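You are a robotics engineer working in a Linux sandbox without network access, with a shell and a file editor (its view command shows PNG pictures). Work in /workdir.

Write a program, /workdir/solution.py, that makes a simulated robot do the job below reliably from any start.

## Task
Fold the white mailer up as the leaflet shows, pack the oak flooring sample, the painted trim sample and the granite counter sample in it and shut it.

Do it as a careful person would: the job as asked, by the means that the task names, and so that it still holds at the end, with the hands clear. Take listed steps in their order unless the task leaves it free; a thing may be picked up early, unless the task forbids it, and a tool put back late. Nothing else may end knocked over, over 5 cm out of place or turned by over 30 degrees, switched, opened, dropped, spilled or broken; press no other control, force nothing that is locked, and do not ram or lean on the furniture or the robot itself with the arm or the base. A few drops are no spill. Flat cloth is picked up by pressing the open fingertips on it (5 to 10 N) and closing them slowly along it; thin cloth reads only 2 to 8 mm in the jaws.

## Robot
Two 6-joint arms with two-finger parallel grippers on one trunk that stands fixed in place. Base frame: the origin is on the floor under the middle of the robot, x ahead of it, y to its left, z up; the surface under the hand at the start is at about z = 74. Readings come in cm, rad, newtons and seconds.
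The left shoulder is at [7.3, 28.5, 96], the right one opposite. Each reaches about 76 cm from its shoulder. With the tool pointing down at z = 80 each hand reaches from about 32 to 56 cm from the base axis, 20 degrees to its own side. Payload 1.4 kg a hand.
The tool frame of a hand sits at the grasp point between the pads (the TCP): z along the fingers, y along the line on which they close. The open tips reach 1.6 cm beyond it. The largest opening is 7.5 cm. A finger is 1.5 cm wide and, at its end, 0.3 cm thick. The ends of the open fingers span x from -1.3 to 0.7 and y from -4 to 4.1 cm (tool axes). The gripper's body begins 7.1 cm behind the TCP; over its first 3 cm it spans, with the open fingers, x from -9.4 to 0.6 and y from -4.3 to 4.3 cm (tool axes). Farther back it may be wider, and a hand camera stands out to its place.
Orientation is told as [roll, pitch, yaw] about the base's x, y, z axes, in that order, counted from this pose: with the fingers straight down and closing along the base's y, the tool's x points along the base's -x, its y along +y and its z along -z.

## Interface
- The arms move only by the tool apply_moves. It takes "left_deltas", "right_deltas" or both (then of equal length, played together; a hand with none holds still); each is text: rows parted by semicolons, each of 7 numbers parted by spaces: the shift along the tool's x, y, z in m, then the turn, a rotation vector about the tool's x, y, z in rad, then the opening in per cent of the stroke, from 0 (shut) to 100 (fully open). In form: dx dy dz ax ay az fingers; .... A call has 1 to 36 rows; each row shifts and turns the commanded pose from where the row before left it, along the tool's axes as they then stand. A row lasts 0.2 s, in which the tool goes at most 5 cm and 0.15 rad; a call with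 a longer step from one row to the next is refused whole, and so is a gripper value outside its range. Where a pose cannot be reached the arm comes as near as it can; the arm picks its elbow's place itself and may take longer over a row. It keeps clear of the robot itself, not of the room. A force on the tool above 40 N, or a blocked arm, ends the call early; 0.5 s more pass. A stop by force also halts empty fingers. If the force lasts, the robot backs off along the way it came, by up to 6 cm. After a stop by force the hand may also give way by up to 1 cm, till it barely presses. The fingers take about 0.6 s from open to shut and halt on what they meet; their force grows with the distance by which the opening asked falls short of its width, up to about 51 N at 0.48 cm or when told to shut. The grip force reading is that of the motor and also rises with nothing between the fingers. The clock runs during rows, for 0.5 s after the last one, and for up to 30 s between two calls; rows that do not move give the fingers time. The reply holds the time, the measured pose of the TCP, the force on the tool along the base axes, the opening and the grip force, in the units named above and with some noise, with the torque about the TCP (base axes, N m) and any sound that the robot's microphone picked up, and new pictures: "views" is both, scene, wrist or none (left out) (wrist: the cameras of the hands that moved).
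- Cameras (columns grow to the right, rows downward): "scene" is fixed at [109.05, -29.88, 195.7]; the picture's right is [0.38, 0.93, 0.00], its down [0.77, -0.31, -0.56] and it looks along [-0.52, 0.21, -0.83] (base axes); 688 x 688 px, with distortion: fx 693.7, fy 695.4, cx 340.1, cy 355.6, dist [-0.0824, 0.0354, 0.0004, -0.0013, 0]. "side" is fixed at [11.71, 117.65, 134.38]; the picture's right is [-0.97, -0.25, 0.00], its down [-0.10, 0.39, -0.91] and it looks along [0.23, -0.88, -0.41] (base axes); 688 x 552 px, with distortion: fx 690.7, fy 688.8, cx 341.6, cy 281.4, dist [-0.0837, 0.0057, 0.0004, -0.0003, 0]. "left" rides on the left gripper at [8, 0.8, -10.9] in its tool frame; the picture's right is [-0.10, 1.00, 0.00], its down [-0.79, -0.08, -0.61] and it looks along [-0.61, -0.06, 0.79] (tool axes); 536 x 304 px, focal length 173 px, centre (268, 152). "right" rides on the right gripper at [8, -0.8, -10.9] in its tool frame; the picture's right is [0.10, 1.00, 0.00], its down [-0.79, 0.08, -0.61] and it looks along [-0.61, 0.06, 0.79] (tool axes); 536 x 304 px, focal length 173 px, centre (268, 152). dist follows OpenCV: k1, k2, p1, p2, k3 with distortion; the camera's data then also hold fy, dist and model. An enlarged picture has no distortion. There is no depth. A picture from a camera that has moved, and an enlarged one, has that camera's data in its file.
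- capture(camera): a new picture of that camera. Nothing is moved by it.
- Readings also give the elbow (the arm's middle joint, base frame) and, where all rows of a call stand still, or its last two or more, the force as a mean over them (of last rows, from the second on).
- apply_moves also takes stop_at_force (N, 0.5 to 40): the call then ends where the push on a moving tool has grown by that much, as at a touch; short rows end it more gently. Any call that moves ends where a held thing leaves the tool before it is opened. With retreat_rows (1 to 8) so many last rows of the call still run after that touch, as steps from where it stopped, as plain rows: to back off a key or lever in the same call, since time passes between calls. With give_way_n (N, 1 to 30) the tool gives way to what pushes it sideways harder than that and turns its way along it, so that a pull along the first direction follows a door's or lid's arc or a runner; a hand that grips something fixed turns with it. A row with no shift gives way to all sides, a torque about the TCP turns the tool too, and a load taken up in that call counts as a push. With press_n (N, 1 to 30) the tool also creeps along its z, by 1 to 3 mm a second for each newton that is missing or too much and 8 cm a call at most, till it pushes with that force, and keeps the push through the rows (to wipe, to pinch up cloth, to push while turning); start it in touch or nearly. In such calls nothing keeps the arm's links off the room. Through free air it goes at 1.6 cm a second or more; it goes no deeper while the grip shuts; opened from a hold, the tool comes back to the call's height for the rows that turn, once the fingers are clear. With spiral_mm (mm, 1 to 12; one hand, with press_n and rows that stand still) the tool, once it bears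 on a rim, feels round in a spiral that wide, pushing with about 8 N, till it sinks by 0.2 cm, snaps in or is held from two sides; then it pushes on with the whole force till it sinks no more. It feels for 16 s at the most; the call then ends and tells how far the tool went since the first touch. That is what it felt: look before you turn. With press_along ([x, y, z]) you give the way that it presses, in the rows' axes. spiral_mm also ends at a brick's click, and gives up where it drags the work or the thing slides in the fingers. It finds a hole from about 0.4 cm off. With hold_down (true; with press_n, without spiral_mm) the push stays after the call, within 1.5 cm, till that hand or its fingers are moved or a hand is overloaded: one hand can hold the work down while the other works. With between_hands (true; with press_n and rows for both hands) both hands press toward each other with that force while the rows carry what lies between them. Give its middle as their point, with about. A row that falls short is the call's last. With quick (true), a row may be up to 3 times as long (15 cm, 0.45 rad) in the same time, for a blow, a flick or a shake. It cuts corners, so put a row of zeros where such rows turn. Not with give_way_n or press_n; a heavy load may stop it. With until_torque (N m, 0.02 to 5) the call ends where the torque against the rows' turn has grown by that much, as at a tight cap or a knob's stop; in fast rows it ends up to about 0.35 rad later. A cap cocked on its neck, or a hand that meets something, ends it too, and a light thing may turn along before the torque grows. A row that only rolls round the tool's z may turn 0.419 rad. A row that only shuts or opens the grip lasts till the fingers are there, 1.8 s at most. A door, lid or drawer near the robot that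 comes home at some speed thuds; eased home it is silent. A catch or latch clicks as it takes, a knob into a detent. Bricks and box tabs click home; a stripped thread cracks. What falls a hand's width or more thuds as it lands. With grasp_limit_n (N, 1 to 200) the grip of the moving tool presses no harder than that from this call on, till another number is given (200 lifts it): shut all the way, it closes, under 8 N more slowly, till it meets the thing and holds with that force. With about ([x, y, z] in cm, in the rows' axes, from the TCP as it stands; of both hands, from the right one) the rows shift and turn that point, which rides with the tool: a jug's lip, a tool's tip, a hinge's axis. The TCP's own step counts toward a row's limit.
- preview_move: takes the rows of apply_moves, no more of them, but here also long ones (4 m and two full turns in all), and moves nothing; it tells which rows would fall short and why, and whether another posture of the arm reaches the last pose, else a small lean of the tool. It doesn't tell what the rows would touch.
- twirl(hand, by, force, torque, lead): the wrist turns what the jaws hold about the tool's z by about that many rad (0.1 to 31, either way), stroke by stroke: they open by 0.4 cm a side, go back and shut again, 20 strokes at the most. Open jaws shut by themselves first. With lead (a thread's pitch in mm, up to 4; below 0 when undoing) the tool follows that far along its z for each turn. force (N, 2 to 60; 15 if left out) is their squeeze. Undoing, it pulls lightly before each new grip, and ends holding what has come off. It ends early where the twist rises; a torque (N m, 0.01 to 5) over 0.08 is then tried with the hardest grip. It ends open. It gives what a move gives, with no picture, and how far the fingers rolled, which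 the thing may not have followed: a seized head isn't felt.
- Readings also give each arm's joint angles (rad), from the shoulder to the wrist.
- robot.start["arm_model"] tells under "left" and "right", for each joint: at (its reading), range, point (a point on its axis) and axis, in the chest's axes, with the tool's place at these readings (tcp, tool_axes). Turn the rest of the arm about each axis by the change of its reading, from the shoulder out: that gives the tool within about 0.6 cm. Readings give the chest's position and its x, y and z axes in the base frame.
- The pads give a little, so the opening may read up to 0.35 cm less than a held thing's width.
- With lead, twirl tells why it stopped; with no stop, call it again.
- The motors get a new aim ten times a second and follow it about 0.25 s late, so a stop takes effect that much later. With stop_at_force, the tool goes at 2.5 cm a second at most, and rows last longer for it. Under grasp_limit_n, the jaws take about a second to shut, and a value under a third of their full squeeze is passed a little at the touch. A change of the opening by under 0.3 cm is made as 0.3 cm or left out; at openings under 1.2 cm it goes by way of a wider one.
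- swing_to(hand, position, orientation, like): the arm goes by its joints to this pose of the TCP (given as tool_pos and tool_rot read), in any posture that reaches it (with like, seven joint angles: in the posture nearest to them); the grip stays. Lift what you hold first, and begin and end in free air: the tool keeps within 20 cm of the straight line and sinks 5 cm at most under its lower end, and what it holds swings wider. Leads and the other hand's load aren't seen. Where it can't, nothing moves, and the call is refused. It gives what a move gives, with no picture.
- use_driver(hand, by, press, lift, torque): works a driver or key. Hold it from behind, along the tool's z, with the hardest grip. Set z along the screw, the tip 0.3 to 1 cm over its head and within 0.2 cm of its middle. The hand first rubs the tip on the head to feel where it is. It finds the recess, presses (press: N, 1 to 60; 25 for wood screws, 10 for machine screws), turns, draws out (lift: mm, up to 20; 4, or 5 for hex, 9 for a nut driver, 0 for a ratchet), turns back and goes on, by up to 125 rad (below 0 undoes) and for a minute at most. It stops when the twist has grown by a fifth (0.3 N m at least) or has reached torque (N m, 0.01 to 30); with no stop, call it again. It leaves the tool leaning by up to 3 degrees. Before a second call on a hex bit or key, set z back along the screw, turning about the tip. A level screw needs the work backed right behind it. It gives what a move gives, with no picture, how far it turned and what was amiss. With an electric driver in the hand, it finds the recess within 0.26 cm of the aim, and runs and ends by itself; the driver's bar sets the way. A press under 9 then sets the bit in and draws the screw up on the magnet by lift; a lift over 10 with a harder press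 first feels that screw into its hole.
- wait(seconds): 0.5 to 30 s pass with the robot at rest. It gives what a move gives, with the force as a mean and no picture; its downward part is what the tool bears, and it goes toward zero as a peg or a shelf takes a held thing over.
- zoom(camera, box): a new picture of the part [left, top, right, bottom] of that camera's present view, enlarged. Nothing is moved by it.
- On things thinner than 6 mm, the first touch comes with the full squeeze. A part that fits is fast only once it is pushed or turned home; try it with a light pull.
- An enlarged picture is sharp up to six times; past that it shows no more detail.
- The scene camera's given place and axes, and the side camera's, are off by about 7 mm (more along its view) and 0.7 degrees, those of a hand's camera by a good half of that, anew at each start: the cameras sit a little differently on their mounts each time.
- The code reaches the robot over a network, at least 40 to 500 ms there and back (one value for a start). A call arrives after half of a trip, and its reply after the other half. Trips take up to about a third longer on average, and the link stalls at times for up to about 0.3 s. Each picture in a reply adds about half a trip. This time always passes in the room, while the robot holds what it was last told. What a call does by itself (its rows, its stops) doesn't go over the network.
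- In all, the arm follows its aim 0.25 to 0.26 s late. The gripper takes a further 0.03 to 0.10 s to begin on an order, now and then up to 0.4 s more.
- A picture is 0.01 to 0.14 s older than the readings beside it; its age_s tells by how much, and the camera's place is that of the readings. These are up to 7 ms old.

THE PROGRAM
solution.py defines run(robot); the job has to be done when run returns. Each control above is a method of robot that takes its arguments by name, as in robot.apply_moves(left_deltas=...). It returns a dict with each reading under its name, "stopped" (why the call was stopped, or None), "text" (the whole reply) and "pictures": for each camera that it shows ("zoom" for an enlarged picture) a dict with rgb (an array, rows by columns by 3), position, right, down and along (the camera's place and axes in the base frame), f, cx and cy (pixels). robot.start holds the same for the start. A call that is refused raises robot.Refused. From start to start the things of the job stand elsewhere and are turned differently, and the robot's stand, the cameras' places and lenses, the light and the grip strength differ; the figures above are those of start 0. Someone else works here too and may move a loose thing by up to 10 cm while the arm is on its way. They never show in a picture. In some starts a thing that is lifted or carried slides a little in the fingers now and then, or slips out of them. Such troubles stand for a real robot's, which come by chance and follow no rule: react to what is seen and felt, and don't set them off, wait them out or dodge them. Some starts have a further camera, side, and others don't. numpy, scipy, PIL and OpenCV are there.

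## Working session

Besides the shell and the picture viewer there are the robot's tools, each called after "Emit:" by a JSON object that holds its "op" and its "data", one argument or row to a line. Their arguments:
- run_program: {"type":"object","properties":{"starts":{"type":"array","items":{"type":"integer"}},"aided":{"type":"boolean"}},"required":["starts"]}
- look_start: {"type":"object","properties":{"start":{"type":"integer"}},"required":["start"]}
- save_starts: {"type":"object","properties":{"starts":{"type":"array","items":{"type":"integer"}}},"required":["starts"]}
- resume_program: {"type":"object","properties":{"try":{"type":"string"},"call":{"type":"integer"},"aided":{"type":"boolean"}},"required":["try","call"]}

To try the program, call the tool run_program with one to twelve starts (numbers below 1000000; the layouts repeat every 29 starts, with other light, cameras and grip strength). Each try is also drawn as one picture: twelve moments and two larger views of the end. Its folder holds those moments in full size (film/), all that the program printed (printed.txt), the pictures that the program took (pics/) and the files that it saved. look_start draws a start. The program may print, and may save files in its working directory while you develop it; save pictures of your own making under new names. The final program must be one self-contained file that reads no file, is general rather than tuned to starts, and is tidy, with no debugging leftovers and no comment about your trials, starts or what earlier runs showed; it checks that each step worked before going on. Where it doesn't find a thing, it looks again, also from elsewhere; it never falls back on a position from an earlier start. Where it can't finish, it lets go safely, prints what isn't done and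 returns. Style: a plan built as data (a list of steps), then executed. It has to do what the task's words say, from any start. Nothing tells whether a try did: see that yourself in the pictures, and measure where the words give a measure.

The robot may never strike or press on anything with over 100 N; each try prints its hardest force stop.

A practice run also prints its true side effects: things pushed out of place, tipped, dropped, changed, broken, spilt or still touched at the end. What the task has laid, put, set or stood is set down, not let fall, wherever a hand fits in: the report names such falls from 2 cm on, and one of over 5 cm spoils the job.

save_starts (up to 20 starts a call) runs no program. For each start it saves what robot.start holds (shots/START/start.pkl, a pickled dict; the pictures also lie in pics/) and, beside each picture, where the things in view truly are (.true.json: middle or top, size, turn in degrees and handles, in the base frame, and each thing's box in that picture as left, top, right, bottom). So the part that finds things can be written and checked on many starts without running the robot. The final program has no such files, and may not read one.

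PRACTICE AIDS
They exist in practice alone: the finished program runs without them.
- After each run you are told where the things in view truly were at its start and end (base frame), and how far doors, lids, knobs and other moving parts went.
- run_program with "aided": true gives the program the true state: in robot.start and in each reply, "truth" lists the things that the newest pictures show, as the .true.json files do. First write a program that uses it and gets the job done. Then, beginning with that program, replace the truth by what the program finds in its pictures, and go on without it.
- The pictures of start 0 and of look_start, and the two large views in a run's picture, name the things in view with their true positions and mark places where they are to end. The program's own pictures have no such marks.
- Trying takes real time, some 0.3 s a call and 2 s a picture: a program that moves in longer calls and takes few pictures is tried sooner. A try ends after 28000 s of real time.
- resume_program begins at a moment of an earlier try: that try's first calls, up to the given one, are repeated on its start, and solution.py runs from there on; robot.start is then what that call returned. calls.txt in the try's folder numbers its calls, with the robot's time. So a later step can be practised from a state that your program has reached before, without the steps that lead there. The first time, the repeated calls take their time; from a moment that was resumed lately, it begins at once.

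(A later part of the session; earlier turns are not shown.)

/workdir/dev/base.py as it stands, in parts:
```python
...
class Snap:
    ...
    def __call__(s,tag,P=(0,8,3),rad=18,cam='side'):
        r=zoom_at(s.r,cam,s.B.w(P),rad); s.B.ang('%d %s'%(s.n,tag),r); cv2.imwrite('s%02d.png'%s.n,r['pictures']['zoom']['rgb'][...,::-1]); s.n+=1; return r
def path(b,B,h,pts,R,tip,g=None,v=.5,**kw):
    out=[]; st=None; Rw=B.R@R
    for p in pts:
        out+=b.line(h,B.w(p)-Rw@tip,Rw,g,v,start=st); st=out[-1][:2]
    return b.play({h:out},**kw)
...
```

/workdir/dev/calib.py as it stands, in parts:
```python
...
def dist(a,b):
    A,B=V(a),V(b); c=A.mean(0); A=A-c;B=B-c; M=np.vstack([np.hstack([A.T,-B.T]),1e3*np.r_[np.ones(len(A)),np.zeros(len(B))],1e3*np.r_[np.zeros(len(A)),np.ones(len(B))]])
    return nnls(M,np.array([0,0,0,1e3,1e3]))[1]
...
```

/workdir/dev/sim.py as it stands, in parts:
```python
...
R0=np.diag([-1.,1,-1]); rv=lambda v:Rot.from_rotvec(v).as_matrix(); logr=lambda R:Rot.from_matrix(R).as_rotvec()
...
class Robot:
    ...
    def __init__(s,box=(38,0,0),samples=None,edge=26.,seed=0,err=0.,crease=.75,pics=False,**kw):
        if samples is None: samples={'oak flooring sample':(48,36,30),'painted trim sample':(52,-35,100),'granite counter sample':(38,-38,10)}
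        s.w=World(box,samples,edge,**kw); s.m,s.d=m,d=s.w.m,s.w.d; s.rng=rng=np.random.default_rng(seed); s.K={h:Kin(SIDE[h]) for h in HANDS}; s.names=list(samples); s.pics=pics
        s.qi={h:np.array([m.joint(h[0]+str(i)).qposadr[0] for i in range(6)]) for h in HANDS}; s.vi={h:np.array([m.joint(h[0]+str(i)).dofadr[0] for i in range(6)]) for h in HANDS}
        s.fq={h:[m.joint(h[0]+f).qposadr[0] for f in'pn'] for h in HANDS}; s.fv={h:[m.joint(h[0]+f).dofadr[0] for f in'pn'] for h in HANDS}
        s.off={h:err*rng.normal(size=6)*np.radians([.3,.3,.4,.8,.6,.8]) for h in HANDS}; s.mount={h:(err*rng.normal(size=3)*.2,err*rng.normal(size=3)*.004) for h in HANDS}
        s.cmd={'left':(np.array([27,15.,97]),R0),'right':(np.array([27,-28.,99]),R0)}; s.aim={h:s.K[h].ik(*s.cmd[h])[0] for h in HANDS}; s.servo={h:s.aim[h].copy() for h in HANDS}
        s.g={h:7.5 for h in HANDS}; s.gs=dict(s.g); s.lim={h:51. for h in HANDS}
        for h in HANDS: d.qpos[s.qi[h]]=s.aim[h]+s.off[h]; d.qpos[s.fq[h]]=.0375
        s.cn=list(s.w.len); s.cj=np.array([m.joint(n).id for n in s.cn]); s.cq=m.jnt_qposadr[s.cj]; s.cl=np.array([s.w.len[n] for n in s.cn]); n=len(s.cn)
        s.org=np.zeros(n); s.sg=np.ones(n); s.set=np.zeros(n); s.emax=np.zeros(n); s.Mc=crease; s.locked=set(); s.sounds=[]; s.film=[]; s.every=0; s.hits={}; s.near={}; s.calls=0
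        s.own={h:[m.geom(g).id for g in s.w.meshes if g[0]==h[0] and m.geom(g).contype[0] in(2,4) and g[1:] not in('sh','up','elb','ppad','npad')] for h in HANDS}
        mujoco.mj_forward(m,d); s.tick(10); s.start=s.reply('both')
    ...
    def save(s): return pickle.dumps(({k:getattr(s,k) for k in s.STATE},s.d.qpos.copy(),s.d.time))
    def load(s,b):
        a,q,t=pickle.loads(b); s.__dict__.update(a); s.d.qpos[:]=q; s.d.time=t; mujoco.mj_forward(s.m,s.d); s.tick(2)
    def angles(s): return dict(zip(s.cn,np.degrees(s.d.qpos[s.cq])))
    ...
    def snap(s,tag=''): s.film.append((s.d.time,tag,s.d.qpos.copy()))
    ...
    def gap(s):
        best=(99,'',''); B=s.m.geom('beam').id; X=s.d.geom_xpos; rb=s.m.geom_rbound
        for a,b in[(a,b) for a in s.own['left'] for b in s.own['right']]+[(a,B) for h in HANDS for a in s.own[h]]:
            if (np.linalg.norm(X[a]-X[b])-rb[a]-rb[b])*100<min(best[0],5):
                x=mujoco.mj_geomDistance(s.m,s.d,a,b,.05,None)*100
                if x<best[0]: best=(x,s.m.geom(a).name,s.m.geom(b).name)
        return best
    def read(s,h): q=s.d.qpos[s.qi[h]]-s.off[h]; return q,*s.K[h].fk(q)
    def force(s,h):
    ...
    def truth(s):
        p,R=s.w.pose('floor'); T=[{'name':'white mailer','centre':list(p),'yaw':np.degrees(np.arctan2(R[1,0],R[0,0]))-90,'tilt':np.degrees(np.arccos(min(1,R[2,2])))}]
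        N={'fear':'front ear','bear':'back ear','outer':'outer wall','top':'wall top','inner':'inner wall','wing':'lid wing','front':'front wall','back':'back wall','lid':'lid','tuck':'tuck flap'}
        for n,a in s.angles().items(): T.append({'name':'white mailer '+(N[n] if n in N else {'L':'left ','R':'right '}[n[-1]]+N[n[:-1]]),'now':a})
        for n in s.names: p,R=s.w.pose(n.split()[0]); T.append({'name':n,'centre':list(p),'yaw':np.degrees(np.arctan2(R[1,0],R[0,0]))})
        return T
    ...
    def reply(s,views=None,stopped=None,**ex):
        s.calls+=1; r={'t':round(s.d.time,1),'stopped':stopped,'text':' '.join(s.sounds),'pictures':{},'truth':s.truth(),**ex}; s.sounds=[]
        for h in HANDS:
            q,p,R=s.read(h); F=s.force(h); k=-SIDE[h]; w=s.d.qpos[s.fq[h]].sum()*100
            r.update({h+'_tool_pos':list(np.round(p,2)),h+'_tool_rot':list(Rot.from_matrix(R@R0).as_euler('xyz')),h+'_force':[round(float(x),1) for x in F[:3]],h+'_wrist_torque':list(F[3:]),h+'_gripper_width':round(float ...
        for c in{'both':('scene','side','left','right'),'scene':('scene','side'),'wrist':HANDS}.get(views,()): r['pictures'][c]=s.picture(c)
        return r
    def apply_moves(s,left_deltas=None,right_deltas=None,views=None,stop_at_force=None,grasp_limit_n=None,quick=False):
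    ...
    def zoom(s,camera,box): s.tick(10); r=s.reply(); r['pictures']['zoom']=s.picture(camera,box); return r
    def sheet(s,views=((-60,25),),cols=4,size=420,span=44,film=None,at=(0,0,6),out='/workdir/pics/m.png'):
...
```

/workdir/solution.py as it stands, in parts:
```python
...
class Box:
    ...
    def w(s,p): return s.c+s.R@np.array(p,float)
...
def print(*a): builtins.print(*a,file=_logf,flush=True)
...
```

View /workdir/pics/m.png

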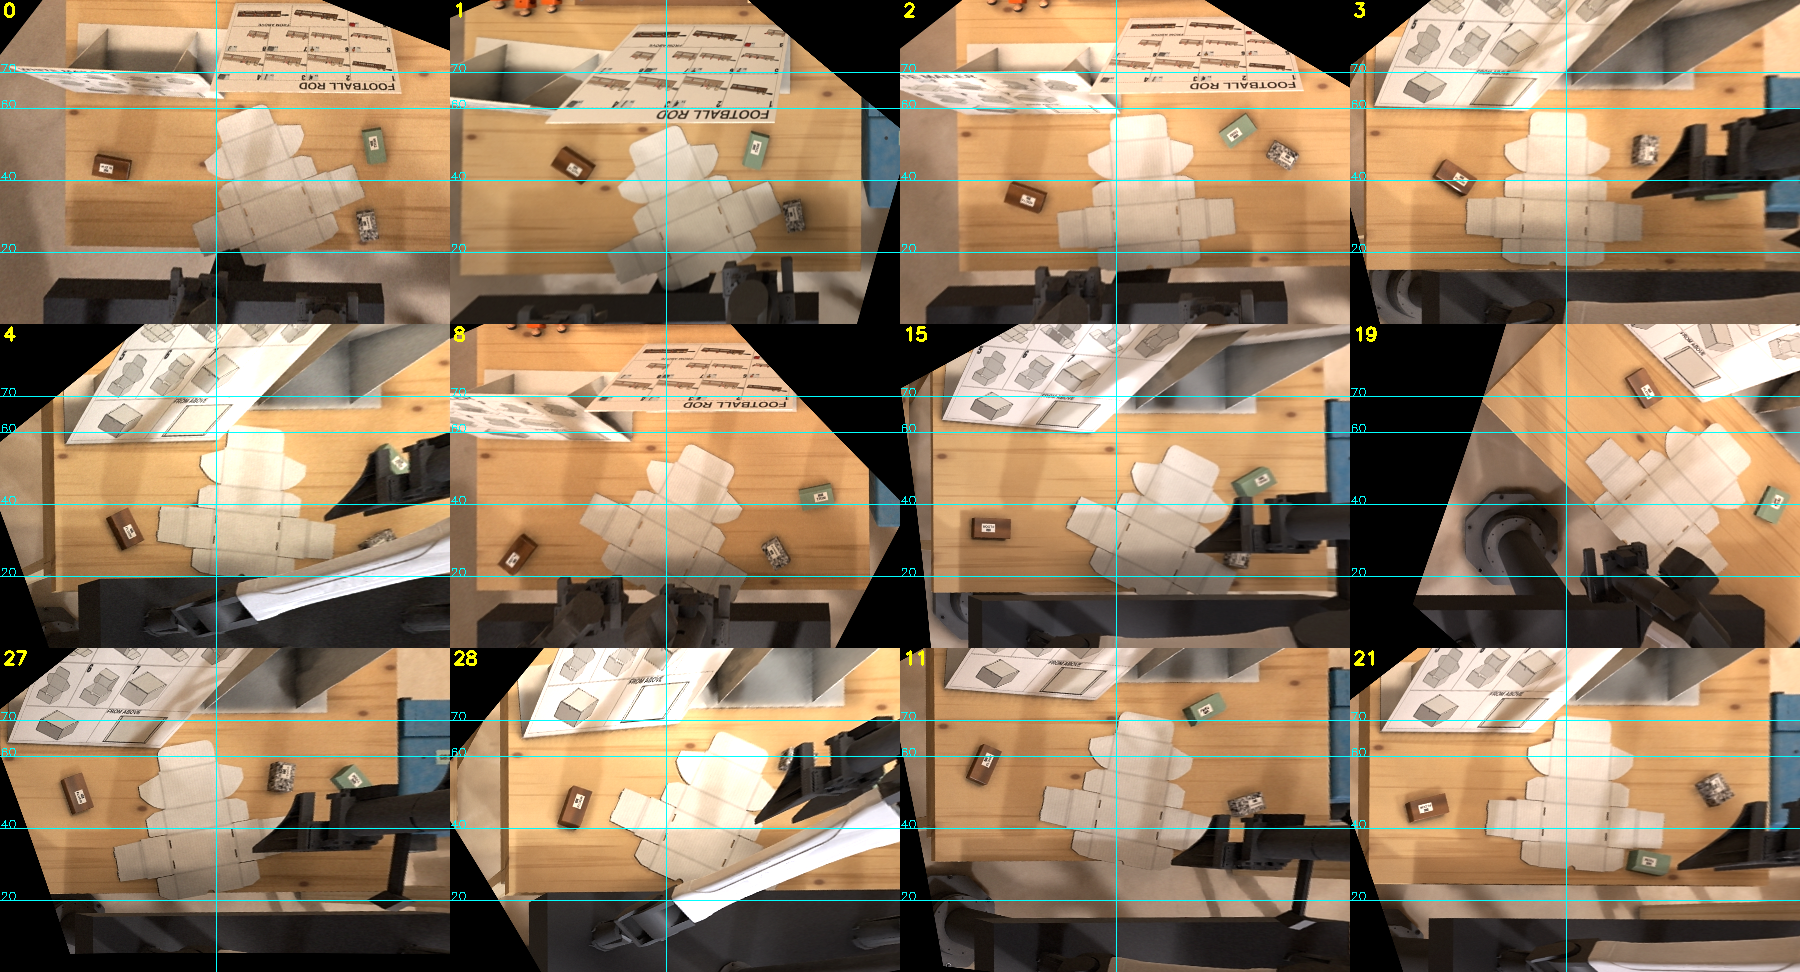

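```bash
cd /workdir
mkdir -p dev/src && cat > dev/src/10_model.py <<'E'
"""Folds the white mailer, packs the three samples in it and shuts it.

Lengths are in cm, forces in N. The mailer's frame has its origin on the table under the middle
of its floor, X toward the lid and Y to the left. Moves are written for the left side and
mirrored for the right one.
"""
from collections import namedtuple

import cv2
import numpy as np
from scipy.spatial.transform import Rotation

X, Y, Z = np.eye(3)
LEFT, RIGHT = 1, -1
SIDES = (LEFT, RIGHT)
NAME = {LEFT: "left", RIGHT: "right"}
TABLE = 74.0
CARD = 0.3


class Trouble(Exception):
    """A step did not come out as it should."""


def vec(*parts):
    return np.array(parts, float)


def unit(v):
    return v / np.linalg.norm(v)


def cos(degrees):
    return np.cos(np.radians(degrees))


def sin(degrees):
    return np.sin(np.radians(degrees))


def cross(a, b):
    return np.array([a[1] * b[2] - a[2] * b[1], a[2] * b[0] - a[0] * b[2], a[0] * b[1] - a[1] * b[0]])


def rotation(vector):
    return cv2.Rodrigues(np.asarray(vector, float))[0]


def rotvec(matrix):
    return Rotation.from_matrix(matrix).as_rotvec()


def about(axis, degrees):
    return rotation(np.radians(degrees) * axis)


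def wrapped(degrees, period=360):
    return (degrees + period / 2) % period - period / 2


# ---------------------------------------------------------------- the blank

Panel = namedtuple("Panel", "parent hinge axis outline")


def cut_blank():
    """The flat blank's panels, parents first; a positive angle about `axis` folds a panel up."""
    def both_halves(half):
        return half + [(x, -y) for x, y in half[::-1]]

    panels = {
        "floor": (None, (0, 0), Z, both_halves([(-5.4, 9.33), (5.4, 9.33)])),
        "front wall": ("floor", (-5.4, 0), Y, both_halves([(-5.4, 9), (-12.46, 9)])),
        "back wall": ("floor", (5.4, 0), -Y, both_halves([(5.4, 9), (12.46, 9)])),
        "lid": ("back wall", (12.46, 0), -Y, both_halves([(12.46, 8.2), (22.85, 8.2)])),
        "tuck": ("lid", (22.85, 0), -Y,
                 both_halves([(22.85, 7.65), (27.5, 7.65), (28.45, 7.4), (29.15, 6.7), (29.4, 5.75)])),
    }
    ear = [(5.75, 9), (12.2, 9), (12.15, 11.5), (10.7, 13.85), (6.1, 13.85), (5.75, 13.5)]
    wing = [(12.85, 8.2), (22.3, 8.2), (20.2, 14.25), (17.3, 14.2), (15.5, 13), (14, 11.5), (13, 9.5)]
    for side in SIDES:
        own = NAME[side] + " "
        for name, parent, outline in (
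                ("front ear", "front wall", [(-x, y) for x, y in ear]),
                ("back ear", "back wall", ear),
                ("outer wall", "floor", [(-5.55, 9.33), (5.55, 9.33), (5.55, 16.43), (-5.55, 16.43)]),
                ("wall top", own + "outer wall", [(-5.2, 16.43), (5.2, 16.43), (5.2, 17.11), (-5.2, 17.11)]),
                ("inner wall", own + "wall top", [(-5.15, 17.11), (5.15, 17.11), (4.85, 23.8), (-4.85, 23.8)]),
                ("wing", "lid", wing)):
            panels[own + name] = (parent, (0, side * outline[0][1]), side * X, [(x, side * y) for x, y in outline])
    return {name: Panel(parent, vec(*hinge, CARD / 2), axis, np.array([(x, y, CARD / 2) for x, y in outline]))
            for name, (parent, hinge, axis, outline) in panels.items()}


PANELS = cut_blank()
CREASES = [name for name in PANELS if name != "floor"]


def panel_frames(angles):
    """Each panel's rotation and shift from its flat place, given the creases' angles in degrees."""
    frames = {"floor": (np.eye(3), np.zeros(3))}
    for name in CREASES:
        panel = PANELS[name]
        turn, (parent_turn, parent_shift) = about(panel.axis, angles[name]), frames[panel.parent]
        frames[name] = (parent_turn @ turn, parent_turn @ (panel.hinge - turn @ panel.hinge) + parent_shift)
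    return frames


E
cat > dev/src/20_arm.py <<'E'
# ---------------------------------------------------------------- the arms

DOWN = np.diag([-1.0, 1.0, -1.0])
FINGERTIP = vec(0, 0, 1.6)
FULL_GAP = 7.5

Key = namedtuple("Key", "position turn gap push pace")
Key.__doc__ = "A TCP pose with the jaws' gap, the force that the fingertips exert and the cm per row on the way there."


class Arm:
    """Kinematics and joint springs of one arm, and what it was last told."""

    UPPER, FORE, KINK, WRIST, TOOL = 26.4, 25.224, 0.2402, 7.41, vec(4.43, 0, 16.61)
    LOW = vec(-2.58, -1.535, 0.035, -1.535, -1.535, -2.059)
    HIGH = vec(2.58, 2.059, 3.054, 1.535, 1.535, 2.059)
    STIFFNESS = vec(7000, 6900, 6300, 1570, 1280, 1120)
    FRICTION = vec(30, 70, 65, 14, 12, 7)

    def __init__(self, side, reply):
        self.side, self.name, self.base = side, NAME[side], vec(6, 30 * side, 96)
        self.offset = np.zeros(6)
        self.trim = np.zeros(6)
        self.lead = np.zeros(6)
        self.read(reply)
        self.take_over(self.gap)

    def read(self, reply):
        self.reading = (np.array(reply[self.name + "_tool_pos"], float),
                        Rotation.from_euler("xyz", reply[self.name + "_tool_rot"]).as_matrix() @ DOWN)
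        self.joints = self.solve(*self.reading)[0]
        self.gap = reply[self.name + "_gripper_width"]
        self.force = np.array(reply[self.name + "_force"], float)

    def take_over(self, gap):
        """Goes on from where the arm stands."""
        self.told = self.reading
        self.key = Key(*self.pose(), gap, np.zeros(3), 3)
        self.aim = self.joints + self.offset

    def pose(self):
        return self.chain(self.joints + self.offset)[:2]

    def chain(self, q):
        """The TCP's position and turn, and a point on each joint's axis with that axis."""
        out = vec(np.cos(q[0]), np.sin(q[0]), 0)
        across = vec(-out[1], out[0], 0)

        def ray(angle):
            return np.sin(angle) * out + np.cos(angle) * Z

        shoulder = self.base + 2 * out
        elbow = shoulder + self.UPPER * ray(q[1])
        pitch = elbow + self.FORE * ray(q[1] + q[2] - self.KINK)
        link, yaw_axis = ray(q[1:4].sum()), ray(q[1:4].sum() + np.pi / 2)
        wrist = pitch + self.WRIST * link
        z = np.cos(q[4]) * link + np.sin(q[4]) * cross(yaw_axis, link)
        x = np.cos(q[5]) * yaw_axis + np.sin(q[5]) * cross(z, yaw_axis)
        turn = np.column_stack([x, cross(z, x), z])
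        return (wrist + turn @ self.TOOL, turn, np.array([self.base, shoulder, elbow, pitch, wrist, wrist]),
                np.array([Z, across, across, across, yaw_axis, z]))

    def solve(self, position, turn):
        """The joint angles of a pose, and by how many rad they keep off the nearest limit."""
        wrist, z = position - turn @ self.TOOL - self.base, turn[:, 2]
        swing = np.arctan2(wrist[1], wrist[0])
        out = vec(np.cos(swing), np.sin(swing), 0)
        yaw = -np.arcsin(np.clip(z @ vec(-out[1], out[0], 0), -1, 1))
        dip = np.arctan2(z @ out, z[2]) % (2 * np.pi)
        yaw_axis = np.cos(dip) * out - np.sin(dip) * Z
        roll = np.arctan2(turn[:, 0] @ cross(z, yaw_axis), turn[:, 0] @ yaw_axis)
        far, high = wrist @ out - 2 - self.WRIST * np.sin(dip), wrist[2] - self.WRIST * np.cos(dip)
        span = np.hypot(far, high)
        bend = np.arccos(np.clip((span ** 2 - self.UPPER ** 2 - self.FORE ** 2) / (2 * self.UPPER * self.FORE), -1, 1))
        lift = np.arctan2(far, high) - np.arctan2(self.FORE * np.sin(bend), self.UPPER + self.FORE * np.cos(bend))
        q = vec(swing, lift, bend + self.KINK, dip - lift - bend - self.KINK, yaw, roll)
        return q, min((q - self.LOW).min(), (self.HIGH - q).min(), (self.UPPER + self.FORE - span) / 10)

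    def torques(self, q, push):
        position, turn, points, axes = self.chain(q)
        return np.cross(axes, position + turn @ FINGERTIP - points) @ push

    def row(self, key):
        """The row that brings the true hand to the key, allowing for soft joints and their friction."""
        q = self.solve(key.position, key.turn)[0]
        slack = self.FRICTION / self.STIFFNESS
        self.lead = np.clip(self.lead + q - self.aim, -slack, slack)
        order = q - self.offset + self.trim + self.lead + self.torques(q, key.push) / self.STIFFNESS
        position, turn = self.chain(np.clip(order, self.LOW + 0.01, self.HIGH - 0.01))[:2]
        shift, spin = self.told[1].T @ (position - self.told[0]), rotvec(self.told[1].T @ turn)
        shift, spin = (np.round(v * min(1, most / (np.linalg.norm(v) + 1e-9)), 5)
                       for v, most in ((shift / 100, 0.049), (spin, 0.148)))
        self.told = (self.told[0] + self.told[1] @ shift * 100, self.told[1] @ rotation(spin))
        self.key, self.aim = key, q
        return " ".join("%.5f" % v for v in (*shift, *spin)) + " %.1f" % min(100, 100 * key.gap / FULL_GAP)

    def between(self, keys):
        """One key for each row on straight lines through the keys."""
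        rows, last = [], self.key
        for key in keys:
            spin = rotvec(last.turn.T @ key.turn)
            count = int(max(1, *np.ceil([np.linalg.norm(key.position - last.position) / key.pace - 1e-6,
                                         np.linalg.norm(spin) / 0.13, np.linalg.norm(key.push - last.push) / 6,
                                         abs(key.gap - last.gap) / 2.6])))
            for share in np.arange(1, count + 1) / count:
                position, gap, push = (a + (b - a) * share for a, b in (
                    (last.position, key.position), (last.gap, key.gap), (last.push, key.push)))
                rows.append(Key(position, last.turn @ rotation(spin * share), gap, push, key.pace))
            last = key
        return rows

    def swing(self, start, end):
        """Keys from one pose to another by the joints."""
        a, b = self.solve(start.position, start.turn)[0], self.solve(end.position, end.turn)[0]
        coarse = [self.chain(q)[:2] for q in np.linspace(a, b, 9)]
        count = int(1 + 8 * max(max(np.linalg.norm(p - q) / 4.2, np.linalg.norm(rotvec(r.T @ s)) / 0.125)
                                for (p, r), (q, s) in zip(coarse, coarse[1:])))
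        return [Key(*self.chain(a + (b - a) * share)[:2], start.gap + (end.gap - start.gap) * share, end.push, 4.5)
                for share in np.arange(1, count + 1) / count]


class Rig:
    """Plays keys on the two arms."""

    def __init__(self, robot):
        self.robot, self.reply = robot, robot.start
        self.arms = {side: Arm(side, robot.start) for side in SIDES}

    def take(self, reply):
        self.reply = reply
        for arm in self.arms.values():
            arm.read(reply)
        return reply

    def move(self, paths, **options):
        """Plays a list of keys on each of the given sides, together."""
        rows = {side: self.arms[side].between(keys) for side, keys in paths.items()}
        count = max(map(len, rows.values()))
        rows = {side: keys + keys[-1:] * (count - len(keys)) for side, keys in rows.items()}
        for first in range(0, count, 36):
            deltas = {NAME[side] + "_deltas": ";".join(map(self.arms[side].row, keys[first:first + 36]))
                      for side, keys in rows.items()}
            reply = self.take(self.robot.apply_moves(**deltas, **options))
            short = [side for side in rows if any("out of reach" in name and NAME[side] in name for name in reply)]
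            if reply["stopped"] or short:
                for side in rows if reply["stopped"] else short:
                    self.arms[side].take_over(self.arms[side].key.gap)
                raise Trouble(reply["stopped"] or "the %s hand fell short" % NAME[short[0]])

    def settle(self, side):
        """In free air, takes up what the arm lacks to its key."""
        arm = self.arms[side]
        arm.trim = np.clip(arm.trim + 0.8 * (arm.aim - arm.joints - arm.offset), -0.05, 0.05)

    def wait(self, seconds):
        self.take(self.robot.wait(seconds=seconds))


E
python - <<'E'
import re
s=open('dev/sim.py').read()
s=s.replace("""                x=mujoco.mj_geomDistance(s.m,s.d,a,b,.05,None)*100
""","""                x=s.dist(s.m.geom(a).name,s.m.geom(b).name)-(.8 if b==B else 0)
""")
s=s.replace("    def read(s,h):","""    def dist(s,a,b):
        from scipy.optimize import nnls
        A,B=(s.w.meshes[n]@s.w.pose(n)[1].T+s.w.pose(n)[0] for n in(a,b)); c=A.mean(0); M=np.vstack([np.hstack([(A-c).T,(c-B).T]),1e3*np.r_[np.ones(len(A)),np.zeros(len(B))],1e3*np.r_[np.zeros(len(A)),np.ones(len(B))]])
        return nnls(M,np.array([0,0,0,1e3,1e3]))[1]
    def read(s,h):""")
s=s.replace("s.cmd={'left':(np.array([27,15.,97]),R0)","s.cmd={'left':(np.array([27,0.,95]),R0)")
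open('dev/sim.py','w').write(s)
E
python - <<'E'
import json,glob,pickle
N=set()
for f in glob.glob('/workdir/shots/*/pics/*true.json'):
    for t in json.load(open(f))['things']: N.add(t['name'])
print(sorted(N))
for s in range(0,29,2):
    d=pickle.load(open(f'/workdir/shots/{s}/start.pkl','rb')); print(s,d['left_tool_pos'],d['left_tool_rot'],d['right_tool_pos'],d['right_tool_rot'],d['chest position'])
E
```

```text
['granite counter sample', 'oak flooring sample', 'painted trim sample', 'white mailer', 'white mailer back wall', 'white mailer front wall', 'white mailer inside', 'white mailer left back ear', 'white mailer left front ear', 'white mailer left inner wall', 'white mailer left lid wing', 'white mailer left outer wall', 'white mailer left wall top', 'white mailer lid', 'white mailer right back ear', 'white mailer right front ear', 'white mailer right inner wall', 'white mailer right lid wing', 'white mailer right outer wall', 'white mailer right wall top']
0 [27.16, 0.25, 95.15] [0.014, 0.003, -0.004] [26.9, -28.76, 100.76] [0.009, 0.002, 0.0] [-0.01, -0.01, 95.99]
2 [27.3, 1.94, 95.16] [0.003, -0.007, -0.002] [27.62, -28.11, 102.44] [0.005, 0.002, 0.0] [-0.03, -0.02, 96.01]
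4 [27.17, 0.2, 95.22] [0.012, 0.002, -0.003] [31.49, -31.65, 102.54] [0.007, -0.007, 0.007] [0.01, -0.0, 96.01]
6 [32.31, 8.0, 95.21] [-0.011, 0.0, -0.003] [32.07, -23.04, 98.9] [0.007, -0.003, 0.0] [0.0, -0.01, 96.02]
8 [26.77, 5.35, 95.21] [-0.012, -0.002, -0.002] [28.72, -16.99, 100.45] [0.009, -0.001, 0.0] [0.0, -0.03, 96.03]
10 [27.37, 2.2, 98.77] [-0.002, -0.01, -0.002] [30.88, -35.99, 98.08] [0.005, -0.009, 0.007] [0.01, 0.01, 96.0]
12 [32.19, 8.8, 95.19] [-0.009, -0.002, -0.003] [34.56, -19.18, 95.14] [0.009, -0.004, 0.0] [-0.01, -0.01, 96.01]
14 [29.56, 15.74, 99.51] [0.004, -0.005, -0.002] [28.47, -42.93, 94.94] [-0.011, 0.012, 0.0] [-0.01, -0.01, 96.01]
16 [32.18, 8.77, 95.23] [-0.009, -0.001, -0.002] [30.79, -12.97, 99.64] [0.009, -0.002, 0.0] [0.0, -0.0, 96.0]
18 [27.35, 1.38, 95.22] [0.0, -0.007, -0.003] [31.03, -28.75, 95.15] [0.005, -0.005, -0.001] [0.02, -0.0, 96.01]
20 [29.0, 16.56, 100.96] [-0.005, 0.0, 0.002] [27.92, -44.15, 101.59] [-0.021, -0.004, -0.003] [-0.0, -0.02, 95.99]
22 [30.77, 13.1, 98.5] [-0.007, -0.004, 0.002] [31.58, -10.69, 95.15] [0.005, 0.0, 0.004] [-0.0, -0.01, 96.01]
24 [25.58, 9.57, 102.03] [-0.005, 0.002, 0.002] [30.25, -14.09, 98.06] [-0.012, 0.005, 0.0] [-0.02, 0.02, 96.0]
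26 [28.63, 17.14, 99.67] [-0.005, 0.004, 0.002] [31.16, -12.35, 95.15] [0.0, -0.009, 0.004] [0.0, -0.01, 95.98]
28 [27.39, 1.84, 95.21] [-0.004, -0.009, -0.004] [37.75, -25.73, 95.13] [0.005, 0.002, 0.0] [-0.0, -0.03, 96.01]
```

```bash
cd /workdir && python - <<'E'
s=open('dev/src/20_arm.py').read()
s=s.replace("""        self.take_over(self.gap)

""","""        self.take_over(self.gap)
        if np.linalg.norm(rotvec(self.told[1] @ DOWN)) < 0.04:
            self.told = (self.told[0], DOWN)

""",1)
open('dev/src/20_arm.py','w').write(s)
E
cat > dev/src/30_truth.py <<'E'
class Eyes:
    """Stand-in for vision: reads the truth."""
    def __init__(self, rig):
        self.rig=rig; self.angle={n:0. for n in CREASES}; self.place=np.zeros(3); self.n=0; self.samples={}; self.note(rig.reply)
    def note(self,r):
        for t in r.get('truth') or []:
            n=t['name']
            if n=='white mailer': self.place=vec(*t['centre'][:2],wrapped(t['yaw']+90)); self.tilt=t.get('tilt')
            elif 'now' in t and n.startswith('white mailer'): self.angle[n[13:].replace('lid wing','wing').replace('tuck flap','tuck')]=t['now']
            elif 'sample' in n: self.samples[n]=t
    def look(self,tag='',at=(0,0,4),rad=24):
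        R=self.rig.robot
        if hasattr(R,'snap'): self.note(self.rig.take(R.wait(.3))); R.snap(tag)
        else:
            name='side' if 'side' in R.start['pictures'] else 'scene'; cam=R.start['pictures'][name]
            P=vec(*self.place[:2],TABLE)+about(Z,self.place[2])@vec(*at)-cam['position']; u,v=vec(P@cam['right'],P@cam['down'])/(P@cam['along'])*cam['f']+[cam['cx'],cam['cy']]; r=rad*cam['f']/np.linalg.norm(P); H,W=cam['rgb'].shape[:2]
            o=self.rig.take(R.zoom(camera=name,box=[int(max(0,u-r)),int(max(0,v-r*H/W)),int(min(W,u+r)),int(min(H,v+r*H/W))])); self.note(o)
            im=o['pictures']['zoom']['rgb'][...,::-1].copy(); cv2.putText(im,'%d %s'%(self.n,tag),(3,22),0,.8,(0,255,255),2); cv2.imwrite('s%02d.png'%self.n,im); self.n+=1
        log('%d %-12s t%.0f'%(self.n-1,tag,self.rig.reply['t']),np.round(self.place,1),'tilt %.0f'%self.tilt,' '.join('%s=%.0f'%(''.join(w[0] for w in n.split()) if ' ' in n else n,a) for n,a in self.angle.items() if abs(a)>2))


E
cat > dev/src/40_hands.py <<'E'
# ---------------------------------------------------------------- moves in the mailer's frame

def tool(heading=0, lean=0, bank=0):
    """A turn of the left tool: about the vertical, then fingers forward, then fingers toward its right."""
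    return about(Z, heading) @ about(Y, -lean) @ about(X, -bank) @ DOWN


def sided(side, name):
    return NAME[side] + " " + name


class Hands:
    """The moves that the steps are made of."""

    def __init__(self, rig, eyes):
        self.rig, self.eyes = rig, eyes

    def frame(self, side, place=None):
        """The matrix and origin that take the mailer's frame, mirrored for the right side, to the base."""
        x, y, heading = self.eyes.place if place is None else place
        return about(Z, heading) @ np.diag([1, side, 1]), vec(x, y, TABLE)

    def key(self, side, at, turn, gap=0, finger=0, push=(0, 0, 0), pace=3, place=None):
        """The key with the fingertips' middle (or the pad of finger +1 or -1) at a point."""
        axes, origin = self.frame(side, place)
        position = origin + axes @ (vec(*at) - turn @ (FINGERTIP + finger * gap / 2 * Y))
        return Key(position, axes @ turn @ np.diag([1, side, 1]), gap, axes @ vec(*push), pace)

    def tip(self, side, finger=0):
        """Where the fingertips have got to."""
        arm, (axes, origin) = self.rig.arms[side], self.frame(side)
        position, turn = arm.pose()
        return axes.T @ (position + turn @ (FINGERTIP + side * finger * arm.gap / 2 * Y) - origin)

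    def move(self, side, *keys, **options):
        self.rig.move({side: keys}, **options)

    def route(self, side, key, height=10):
        """Keys that go up to the height, swing over and come down to the key."""
        arm = self.rig.arms[side]
        start, end = (k._replace(position=vec(*k.position[:2], max(k.position[2], TABLE + height + 1.6)),
                                 push=np.zeros(3), pace=4) for k in (arm.key, key))
        return [start] + arm.swing(start, end) + [key]

    def reach(self, keys, height=10):
        """Brings the hands to keys in free air."""
        self.rig.move({side: self.route(side, key, height) for side, key in keys.items()})
        for side in keys:
            self.rig.settle(side)

    def rest_key(self, side):
        return self.key(side, (-4, 25, 13), tool(-30, 15), FULL_GAP)

    def rest(self, *sides):
        self.reach({side: self.rest_key(side) for side in sides})

    def press_keys(self, side, at, turn, force):
        """The keys above a point of the flat card, on it and pressing on it."""
        return (self.key(side, (*at, 2.5), turn), self.key(side, (*at, 0), turn, pace=1.3),
                self.key(side, (*at, CARD), turn, push=-force * Z))

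    def lift_edge(self, side, edge, inward, width, turn, finger, hold):
        """Presses a pad against a flat flap's edge and takes it up, while the other hand holds the blank."""
        gap, edge = 5, vec(*edge, 0)

        def key(at, **more):
            return self.key(side, at, turn, gap, finger, **more)

        self.reach({side: key(edge - 1.5 * inward + 2.5 * Z), -side: hold[0]})
        self.rig.move({side: [key(edge - 1.5 * inward - 0.2 * Z, pace=1.3), key(edge - 1.5 * inward, push=-4 * Z)],
                       -side: hold[1:]})
        self.move(side, key(edge, push=-4 * Z, pace=0.8), key(edge, push=4 * inward - 3 * Z),
                  key(edge, push=8 * inward - 2 * Z))
        hinge = self.tip(side, finger) + width * inward
        keys = []
        for angle in (4, 10, 18, 28, 38, 50, 62):
            ray, onward = sin(angle) * Z - cos(angle) * inward, cos(angle) * Z + sin(angle) * inward
            keys.append(key(hinge + width * ray, push=-7 * ray + min(2.2, angle / 5) * onward, pace=0.6))
        top = hinge + width * ray
        self.move(side, *keys, key(top), key(top + 0.5 * inward + 2.5 * Z, pace=1.5))

    def crease(self, side, hinge, flat, normal, radius, turn, start, end, dwell, force):
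        """Pushes a flap round its hinge with the shut fingers, from one angle to another, and keeps it there."""
        def key(angle, push, pace=1.4):
            ray, onward = cos(angle) * flat + sin(angle) * normal, cos(angle) * normal - sin(angle) * flat
            return self.key(side, hinge + radius * ray - 0.6 * onward, turn, push=push * onward, pace=pace)

        keys = [key(angle, force) for angle in np.linspace(start, end, 2 + int((end - start) / 20))]
        return keys + keys[-1:] * round(dwell / 0.2) + [key(end - 20, 0), key(end - 40, 0)]


E
cat > dev/src/50_steps.py <<'E'
# ---------------------------------------------------------------- the steps

class Job(Hands):
    def slide_to(self, place):
        """Drags the blank by a fingertip on each side wall."""
        turn, at, start = tool(-20, 5, 10), (-2, 13), self.eyes.place.copy()
        keys = {side: self.press_keys(side, at, turn, 8) for side in SIDES}
        self.reach({side: keys[side][0] for side in SIDES})
        count = 1 + int(abs(place[2] - start[2]) / 8)
        self.rig.move({side: [*keys[side][1:],
                              *(self.key(side, (*at, CARD), turn, push=-8 * Z, pace=50, place=p)
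                                for p in np.linspace(start, place, 2 + int(np.linalg.norm((place - start) * [1, 1, 0.25]) / 1.2))),
                              self.key(side, (*at, CARD), turn, place=place), self.key(side, (*at, 4), turn, place=place)]
                       for side in SIDES})
        self.eyes.look('slid')

    def floor_hold(self, side, at):
        return self.press_keys(side, at, tool(-10, 5, 15), 20)

    def fold_back_ear(self, side):
        self.lift_edge(side, (8.4, 13.85), -Y, 4.85, tool(0, 0, 10), 1, self.floor_hold(-side, (3, 5)))
        self.eyes.look('ear lifted')
        turn, hinge = tool(0, 5, 25), vec(8.4, 9, 0.15)
        self.move(side, self.key(side, hinge + (0, 6, 6), turn), self.key(side, hinge + (0, 6, 1), turn, pace=2),
                  *self.crease(side, hinge, Y, Z, 3.6, turn, 25, 172, 1.0, 2), self.key(side, hinge + (0, 0, 8), turn))
        self.eyes.look('ear folded')

    def lift_inner_wall(self, side):
        self.lift_edge(side, (0, 23.8), -Y, 6.9, tool(0, 0, 10), 1, self.floor_hold(-side, (0, 3)))
        self.eyes.look('inner lifted')

    def on_back_ear(self, wall, gap, lean, along=4.7, out=2.8, **more):
        """The right hand's key with its tips on the right back ear while the back wall stands at an angle."""
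        at = vec(5.4 + along * cos(wall) - out * sin(wall), 9, 0.15 + along * sin(wall) + out * cos(wall))
        return self.key(RIGHT, at, tool(0, lean), gap, **more)

    def raise_back_wall(self):
        hold = self.floor_hold(LEFT, (-2, 4))
        self.reach({RIGHT: self.on_back_ear(0, 5, 0, 3.8, 7), LEFT: hold[0]})
        self.rig.move({RIGHT: [self.on_back_ear(0, 5, 0, 3.8, 2.6, pace=1.5)], LEFT: hold[1:]})
        self.move(RIGHT, self.on_back_ear(0, 0, 0, 3.8, 2.6), grasp_limit_n=10)
        keys = [self.on_back_ear(wall, 0, wall * 0.6, 3.8, 2.6, pace=0.8) for wall in range(10, 91, 10)]
        self.move(RIGHT, *keys, *keys[-1:] * 10)
        self.eyes.look('back up')
        self.move(RIGHT, *keys[:4:-1], self.on_back_ear(60, 4, 36, 3.8, 2.6), self.on_back_ear(60, 4, 36, 7, 8))
        self.eyes.look('back free')

    def fold_front_wall(self):
        self.rest(LEFT, RIGHT)
        hold = self.press_keys(RIGHT, (3, 1), tool(-45, 25, 10), 20)
        self.lift_edge(LEFT, (-12.46, 4.5), X, 7.06, tool(-90, 5, -10), -1, hold)
        self.eyes.look('front lifted')
        turn, hinge = tool(-90, 30, -20), vec(-5.4, 7, 0.15)
        self.move(LEFT, self.key(LEFT, hinge + (-8, 0, 8), turn), self.key(LEFT, hinge + (-8, 0, 1.5), turn, pace=2),
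                  *self.crease(LEFT, hinge, -X, Z, 5, turn, 25, 165, 2.0, 3), self.key(LEFT, hinge + (0, 0, 10), turn))
        self.eyes.look('front folded')

    def fold_front_ear(self, side):
        self.rest(LEFT, RIGHT)
        wall = self.eyes.angle["front wall"]

        def on_wall(angle, height, gap, **more):
            at = vec(-5.4 - height * cos(angle), 5, 0.15 + height * sin(angle))
            return self.key(-side, at, tool(-90, 25, angle - 90), gap, **more)

        turn, hinge = tool(0, 15, 25), vec(-5.7, 9, 3.8)
        self.reach({-side: on_wall(90, 10, 5), side: self.key(side, hinge + (-4, 3.5, 6), turn)})
        self.rig.move({-side: [on_wall(90, 4.5, 5, pace=2), on_wall(90, 4.5, 0), on_wall(90, 4.5, 0), on_wall(84, 4.5, 0, push=-8 * Z)],
                       side: [self.key(side, hinge + (-4, 3.5, 0), turn, pace=2)]}, grasp_limit_n=30)
        self.eyes.look('wall held')
        self.move(side, *self.crease(side, hinge, Y, X, 3.4, turn, 0, 155, 2.0, 1.5), self.key(side, hinge + (3, 3, 6), turn))
        self.eyes.look('front ear')
        self.move(-side, on_wall(90, 4.5, 0), on_wall(90, 4.5, 3), on_wall(90, 10, 3))
        self.eyes.look('released')

    def hold_back_wall(self):
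        self.rest(LEFT, RIGHT)
        wall = self.eyes.angle["back wall"]
        lean = 48 - (87 - wall)
        self.reach({RIGHT: self.on_back_ear(wall, 5, lean, 8, 6.5)}, 12)
        self.move(RIGHT, self.on_back_ear(wall, 5, lean, pace=1.5), self.on_back_ear(wall, 0, lean), self.on_back_ear(wall, 0, lean), grasp_limit_n=50)
        self.move(RIGHT, self.on_back_ear(87, 0, 48, pace=0.5), self.on_back_ear(87, 0, 48, push=-6 * Z))
        self.eyes.look('back held')

    def roll_side(self, side):
        def key(y, z, lean, bank, gap=0, **more):
            return self.key(side, (0.5, y, z), tool(0, lean, bank), gap, -1, **{"pace": 1.2, **more})

        self.reach({side: key(26, 2.5, 10, 50)})
        keys = [key(26, 0.8, 10, 50), key(21, 0.9, 10, 50)]
        for angle, radius, lean, bank in ((20, 11.8, 12, 50), (40, 11.8, 20, 45), (60, 11.8, 30, 40), (80, 11.8, 40, 35), (100, 11.8, 42, 30)):
            keys.append(key(9.33 + radius * cos(angle), radius * sin(angle), lean, bank))
        self.move(side, *keys)
        self.eyes.look('outer up')
        keys = []
        for angle, bank, gap in ((135, 30, 3), (160, 28, 6), (185, 25, 6), (210, 18, 5.5), (235, 8, 4)):
            keys.append(key(9 + 4.6 * cos(angle), 7.1 + 4.6 * sin(angle), 42, bank, gap))
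        self.move(side, *keys)
        self.eyes.look('inner down')
        self.move(side, self.key(side, (0.5, 9, 3.3), tool(0, 42), 2, pace=1), self.key(side, (0.5, 9, 3.3), tool(0, 42), 0), self.key(side, (0.5, 9, 3.3), tool(0, 42), 0), grasp_limit_n=40)
        self.eyes.look('pinched')


E
cat > dev/t.py <<'E'
"""usage in scripts: from t import *; J=job(state or box...)"""
import sys,os,time,glob; sys.path.insert(0,'/workdir/dev')
import sim
from sim import pickle
def log(*a): print(*a)
def source(vis=False): return ''.join(open(f).read() for f in sorted(glob.glob('/workdir/dev/src/[1-5]*.py')) if ('truth' in f)<=(not vis) and ('eyes' in f)<=vis)
exec(source(os.environ.get('VIS')=='1'))
np.set_printoptions(suppress=True,precision=2,linewidth=200)
def job(state=None,**kw):
    r=sim.Robot(**kw)
    if state:
        r.load(open('/workdir/dev/st/%s.pk'%state,'rb').read()); r.start=r.reply('both')
    rig=Rig(r); J=Job(rig,Eyes(rig))
    if state:
        for s,a in pickle.load(open('/workdir/dev/st/%s.arm'%state,'rb')).items(): a['key']=Key(*a['key']); rig.arms[s].__dict__.update(a)
    return J,r
def keep(J,name):
    os.makedirs('/workdir/dev/st',exist_ok=True); open('/workdir/dev/st/%s.pk'%name,'wb').write(J.rig.robot.save())
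    pickle.dump({s:{**a.__dict__,'key':tuple(a.key)} for s,a in J.rig.arms.items()},open('/workdir/dev/st/%s.arm'%name,'wb'))
def do(J,name,*a):
    r=J.rig.robot; r.hits={}; r.near={}; t=r.d.time
    try: getattr(J,name)(*a)
    except Trouble as e: print('TROUBLE',e,[v for k,v in J.rig.reply.items() if 'reach' in k]); r.snap('TROUBLE'); return False
    finally:
        H={}
        for (a_,b),v in r.hits.items(): k=a_[0]+a_[2:] if a_[1] in 'pn' else a_; H[k+'>'+b]=max(H.get(k+'>'+b,0),v)
        print('==',name,a,'%.0fs'%(r.d.time-t),r.near,' '.join('%s %.0f'%x for x in H.items() if x[1]>.2))
    return True
E
cat > dev/a.py <<'E'
from t import *
J,r=job(box=(36,-6,-12),edge=22)
do(J,'slide_to',vec(37,0,0)); keep(J,'slid')
for s in SIDES: do(J,'fold_back_ear',s); do(J,'lift_inner_wall',s)
keep(J,'ears'); do(J,'raise_back_wall'); keep(J,'back')
r.sheet(cols=5,size=380,span=60)
E
cd dev && time python a.py
```

```text
-1 slid         t7 [36.6 -1.6 -5.3] tilt 0 
== slide_to (array([37.,  0.,  0.]),) 7s {'d': 6.7, 'a': 'rcam', 'b': 'beam', 't': 3.6} lblade>outerL 10 rblade>outerR 17
-1 ear lifted   t17 [36.6 -1.7 -5.8] tilt 0 lbe=34
-1 ear folded   t23 [36.6 -1.7 -5.8] tilt 0 lbe=87
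== fold_back_ear (1,) 16s {'d': 5.9, 'a': 'lrail', 'b': 'rrail', 't': 21.7} rblade>floor 24 lblade>table 6 lpad>bearL 7 lblade>bearL 2
-1 inner lifted t34 [35.9 -2.4 -6. ] tilt 0 lbe=87 lwt=8 liw=21
== lift_inner_wall (1,) 11s {'d': 10.3, 'a': 'lnblade', 'b': 'rrail', 't': 23.5} rblade>floor 24 lblade>table 8 lpad>innerL 8 lblade>innerL 0
-1 ear lifted   t45 [35.3 -3.  -4.4] tilt 0 lbe=87 lwt=8 liw=21 rbe=30
-1 ear folded   t51 [35.3 -3.  -4.3] tilt 0 lbe=87 lwt=8 liw=21 rbe=86
== fold_back_ear (-1,) 17s {'d': 3.2, 'a': 'lrail', 'b': 'rrail', 't': 35.8} rblade>floor 13 lblade>floor 26 rblade>table 6 rpad>bearR 7 rblade>bearR 2
-1 inner lifted t63 [34.8 -2.3 -3.9] tilt 0 lbe=87 lwt=8 liw=21 rbe=86 rwt=8 riw=21
== lift_inner_wall (-1,) 11s {'d': 9.4, 'a': 'rcam', 'b': 'beam', 't': 56.6} lblade>floor 24 rblade>table 8 rpad>innerR 7 rblade>innerR 1
-1 back up      t75 [33.7 -1.7 -6.7] tilt 0 bw=53 lbe=87 lwt=8 liw=21 rbe=89 rwt=8 riw=21
-1 back free    t78 [33.6 -1.7 -6.9] tilt 0 bw=18 lbe=87 lwt=8 liw=21 rbe=86 rwt=8 riw=21
== raise_back_wall () 15s {'d': 4.8, 'a': 'lrail', 'b': 'rrail', 't': 69.2} lblade>floor 24 rpad>bearR 13
real	0m12.297s
user	0m12.033s
sys	0m0.177s
```

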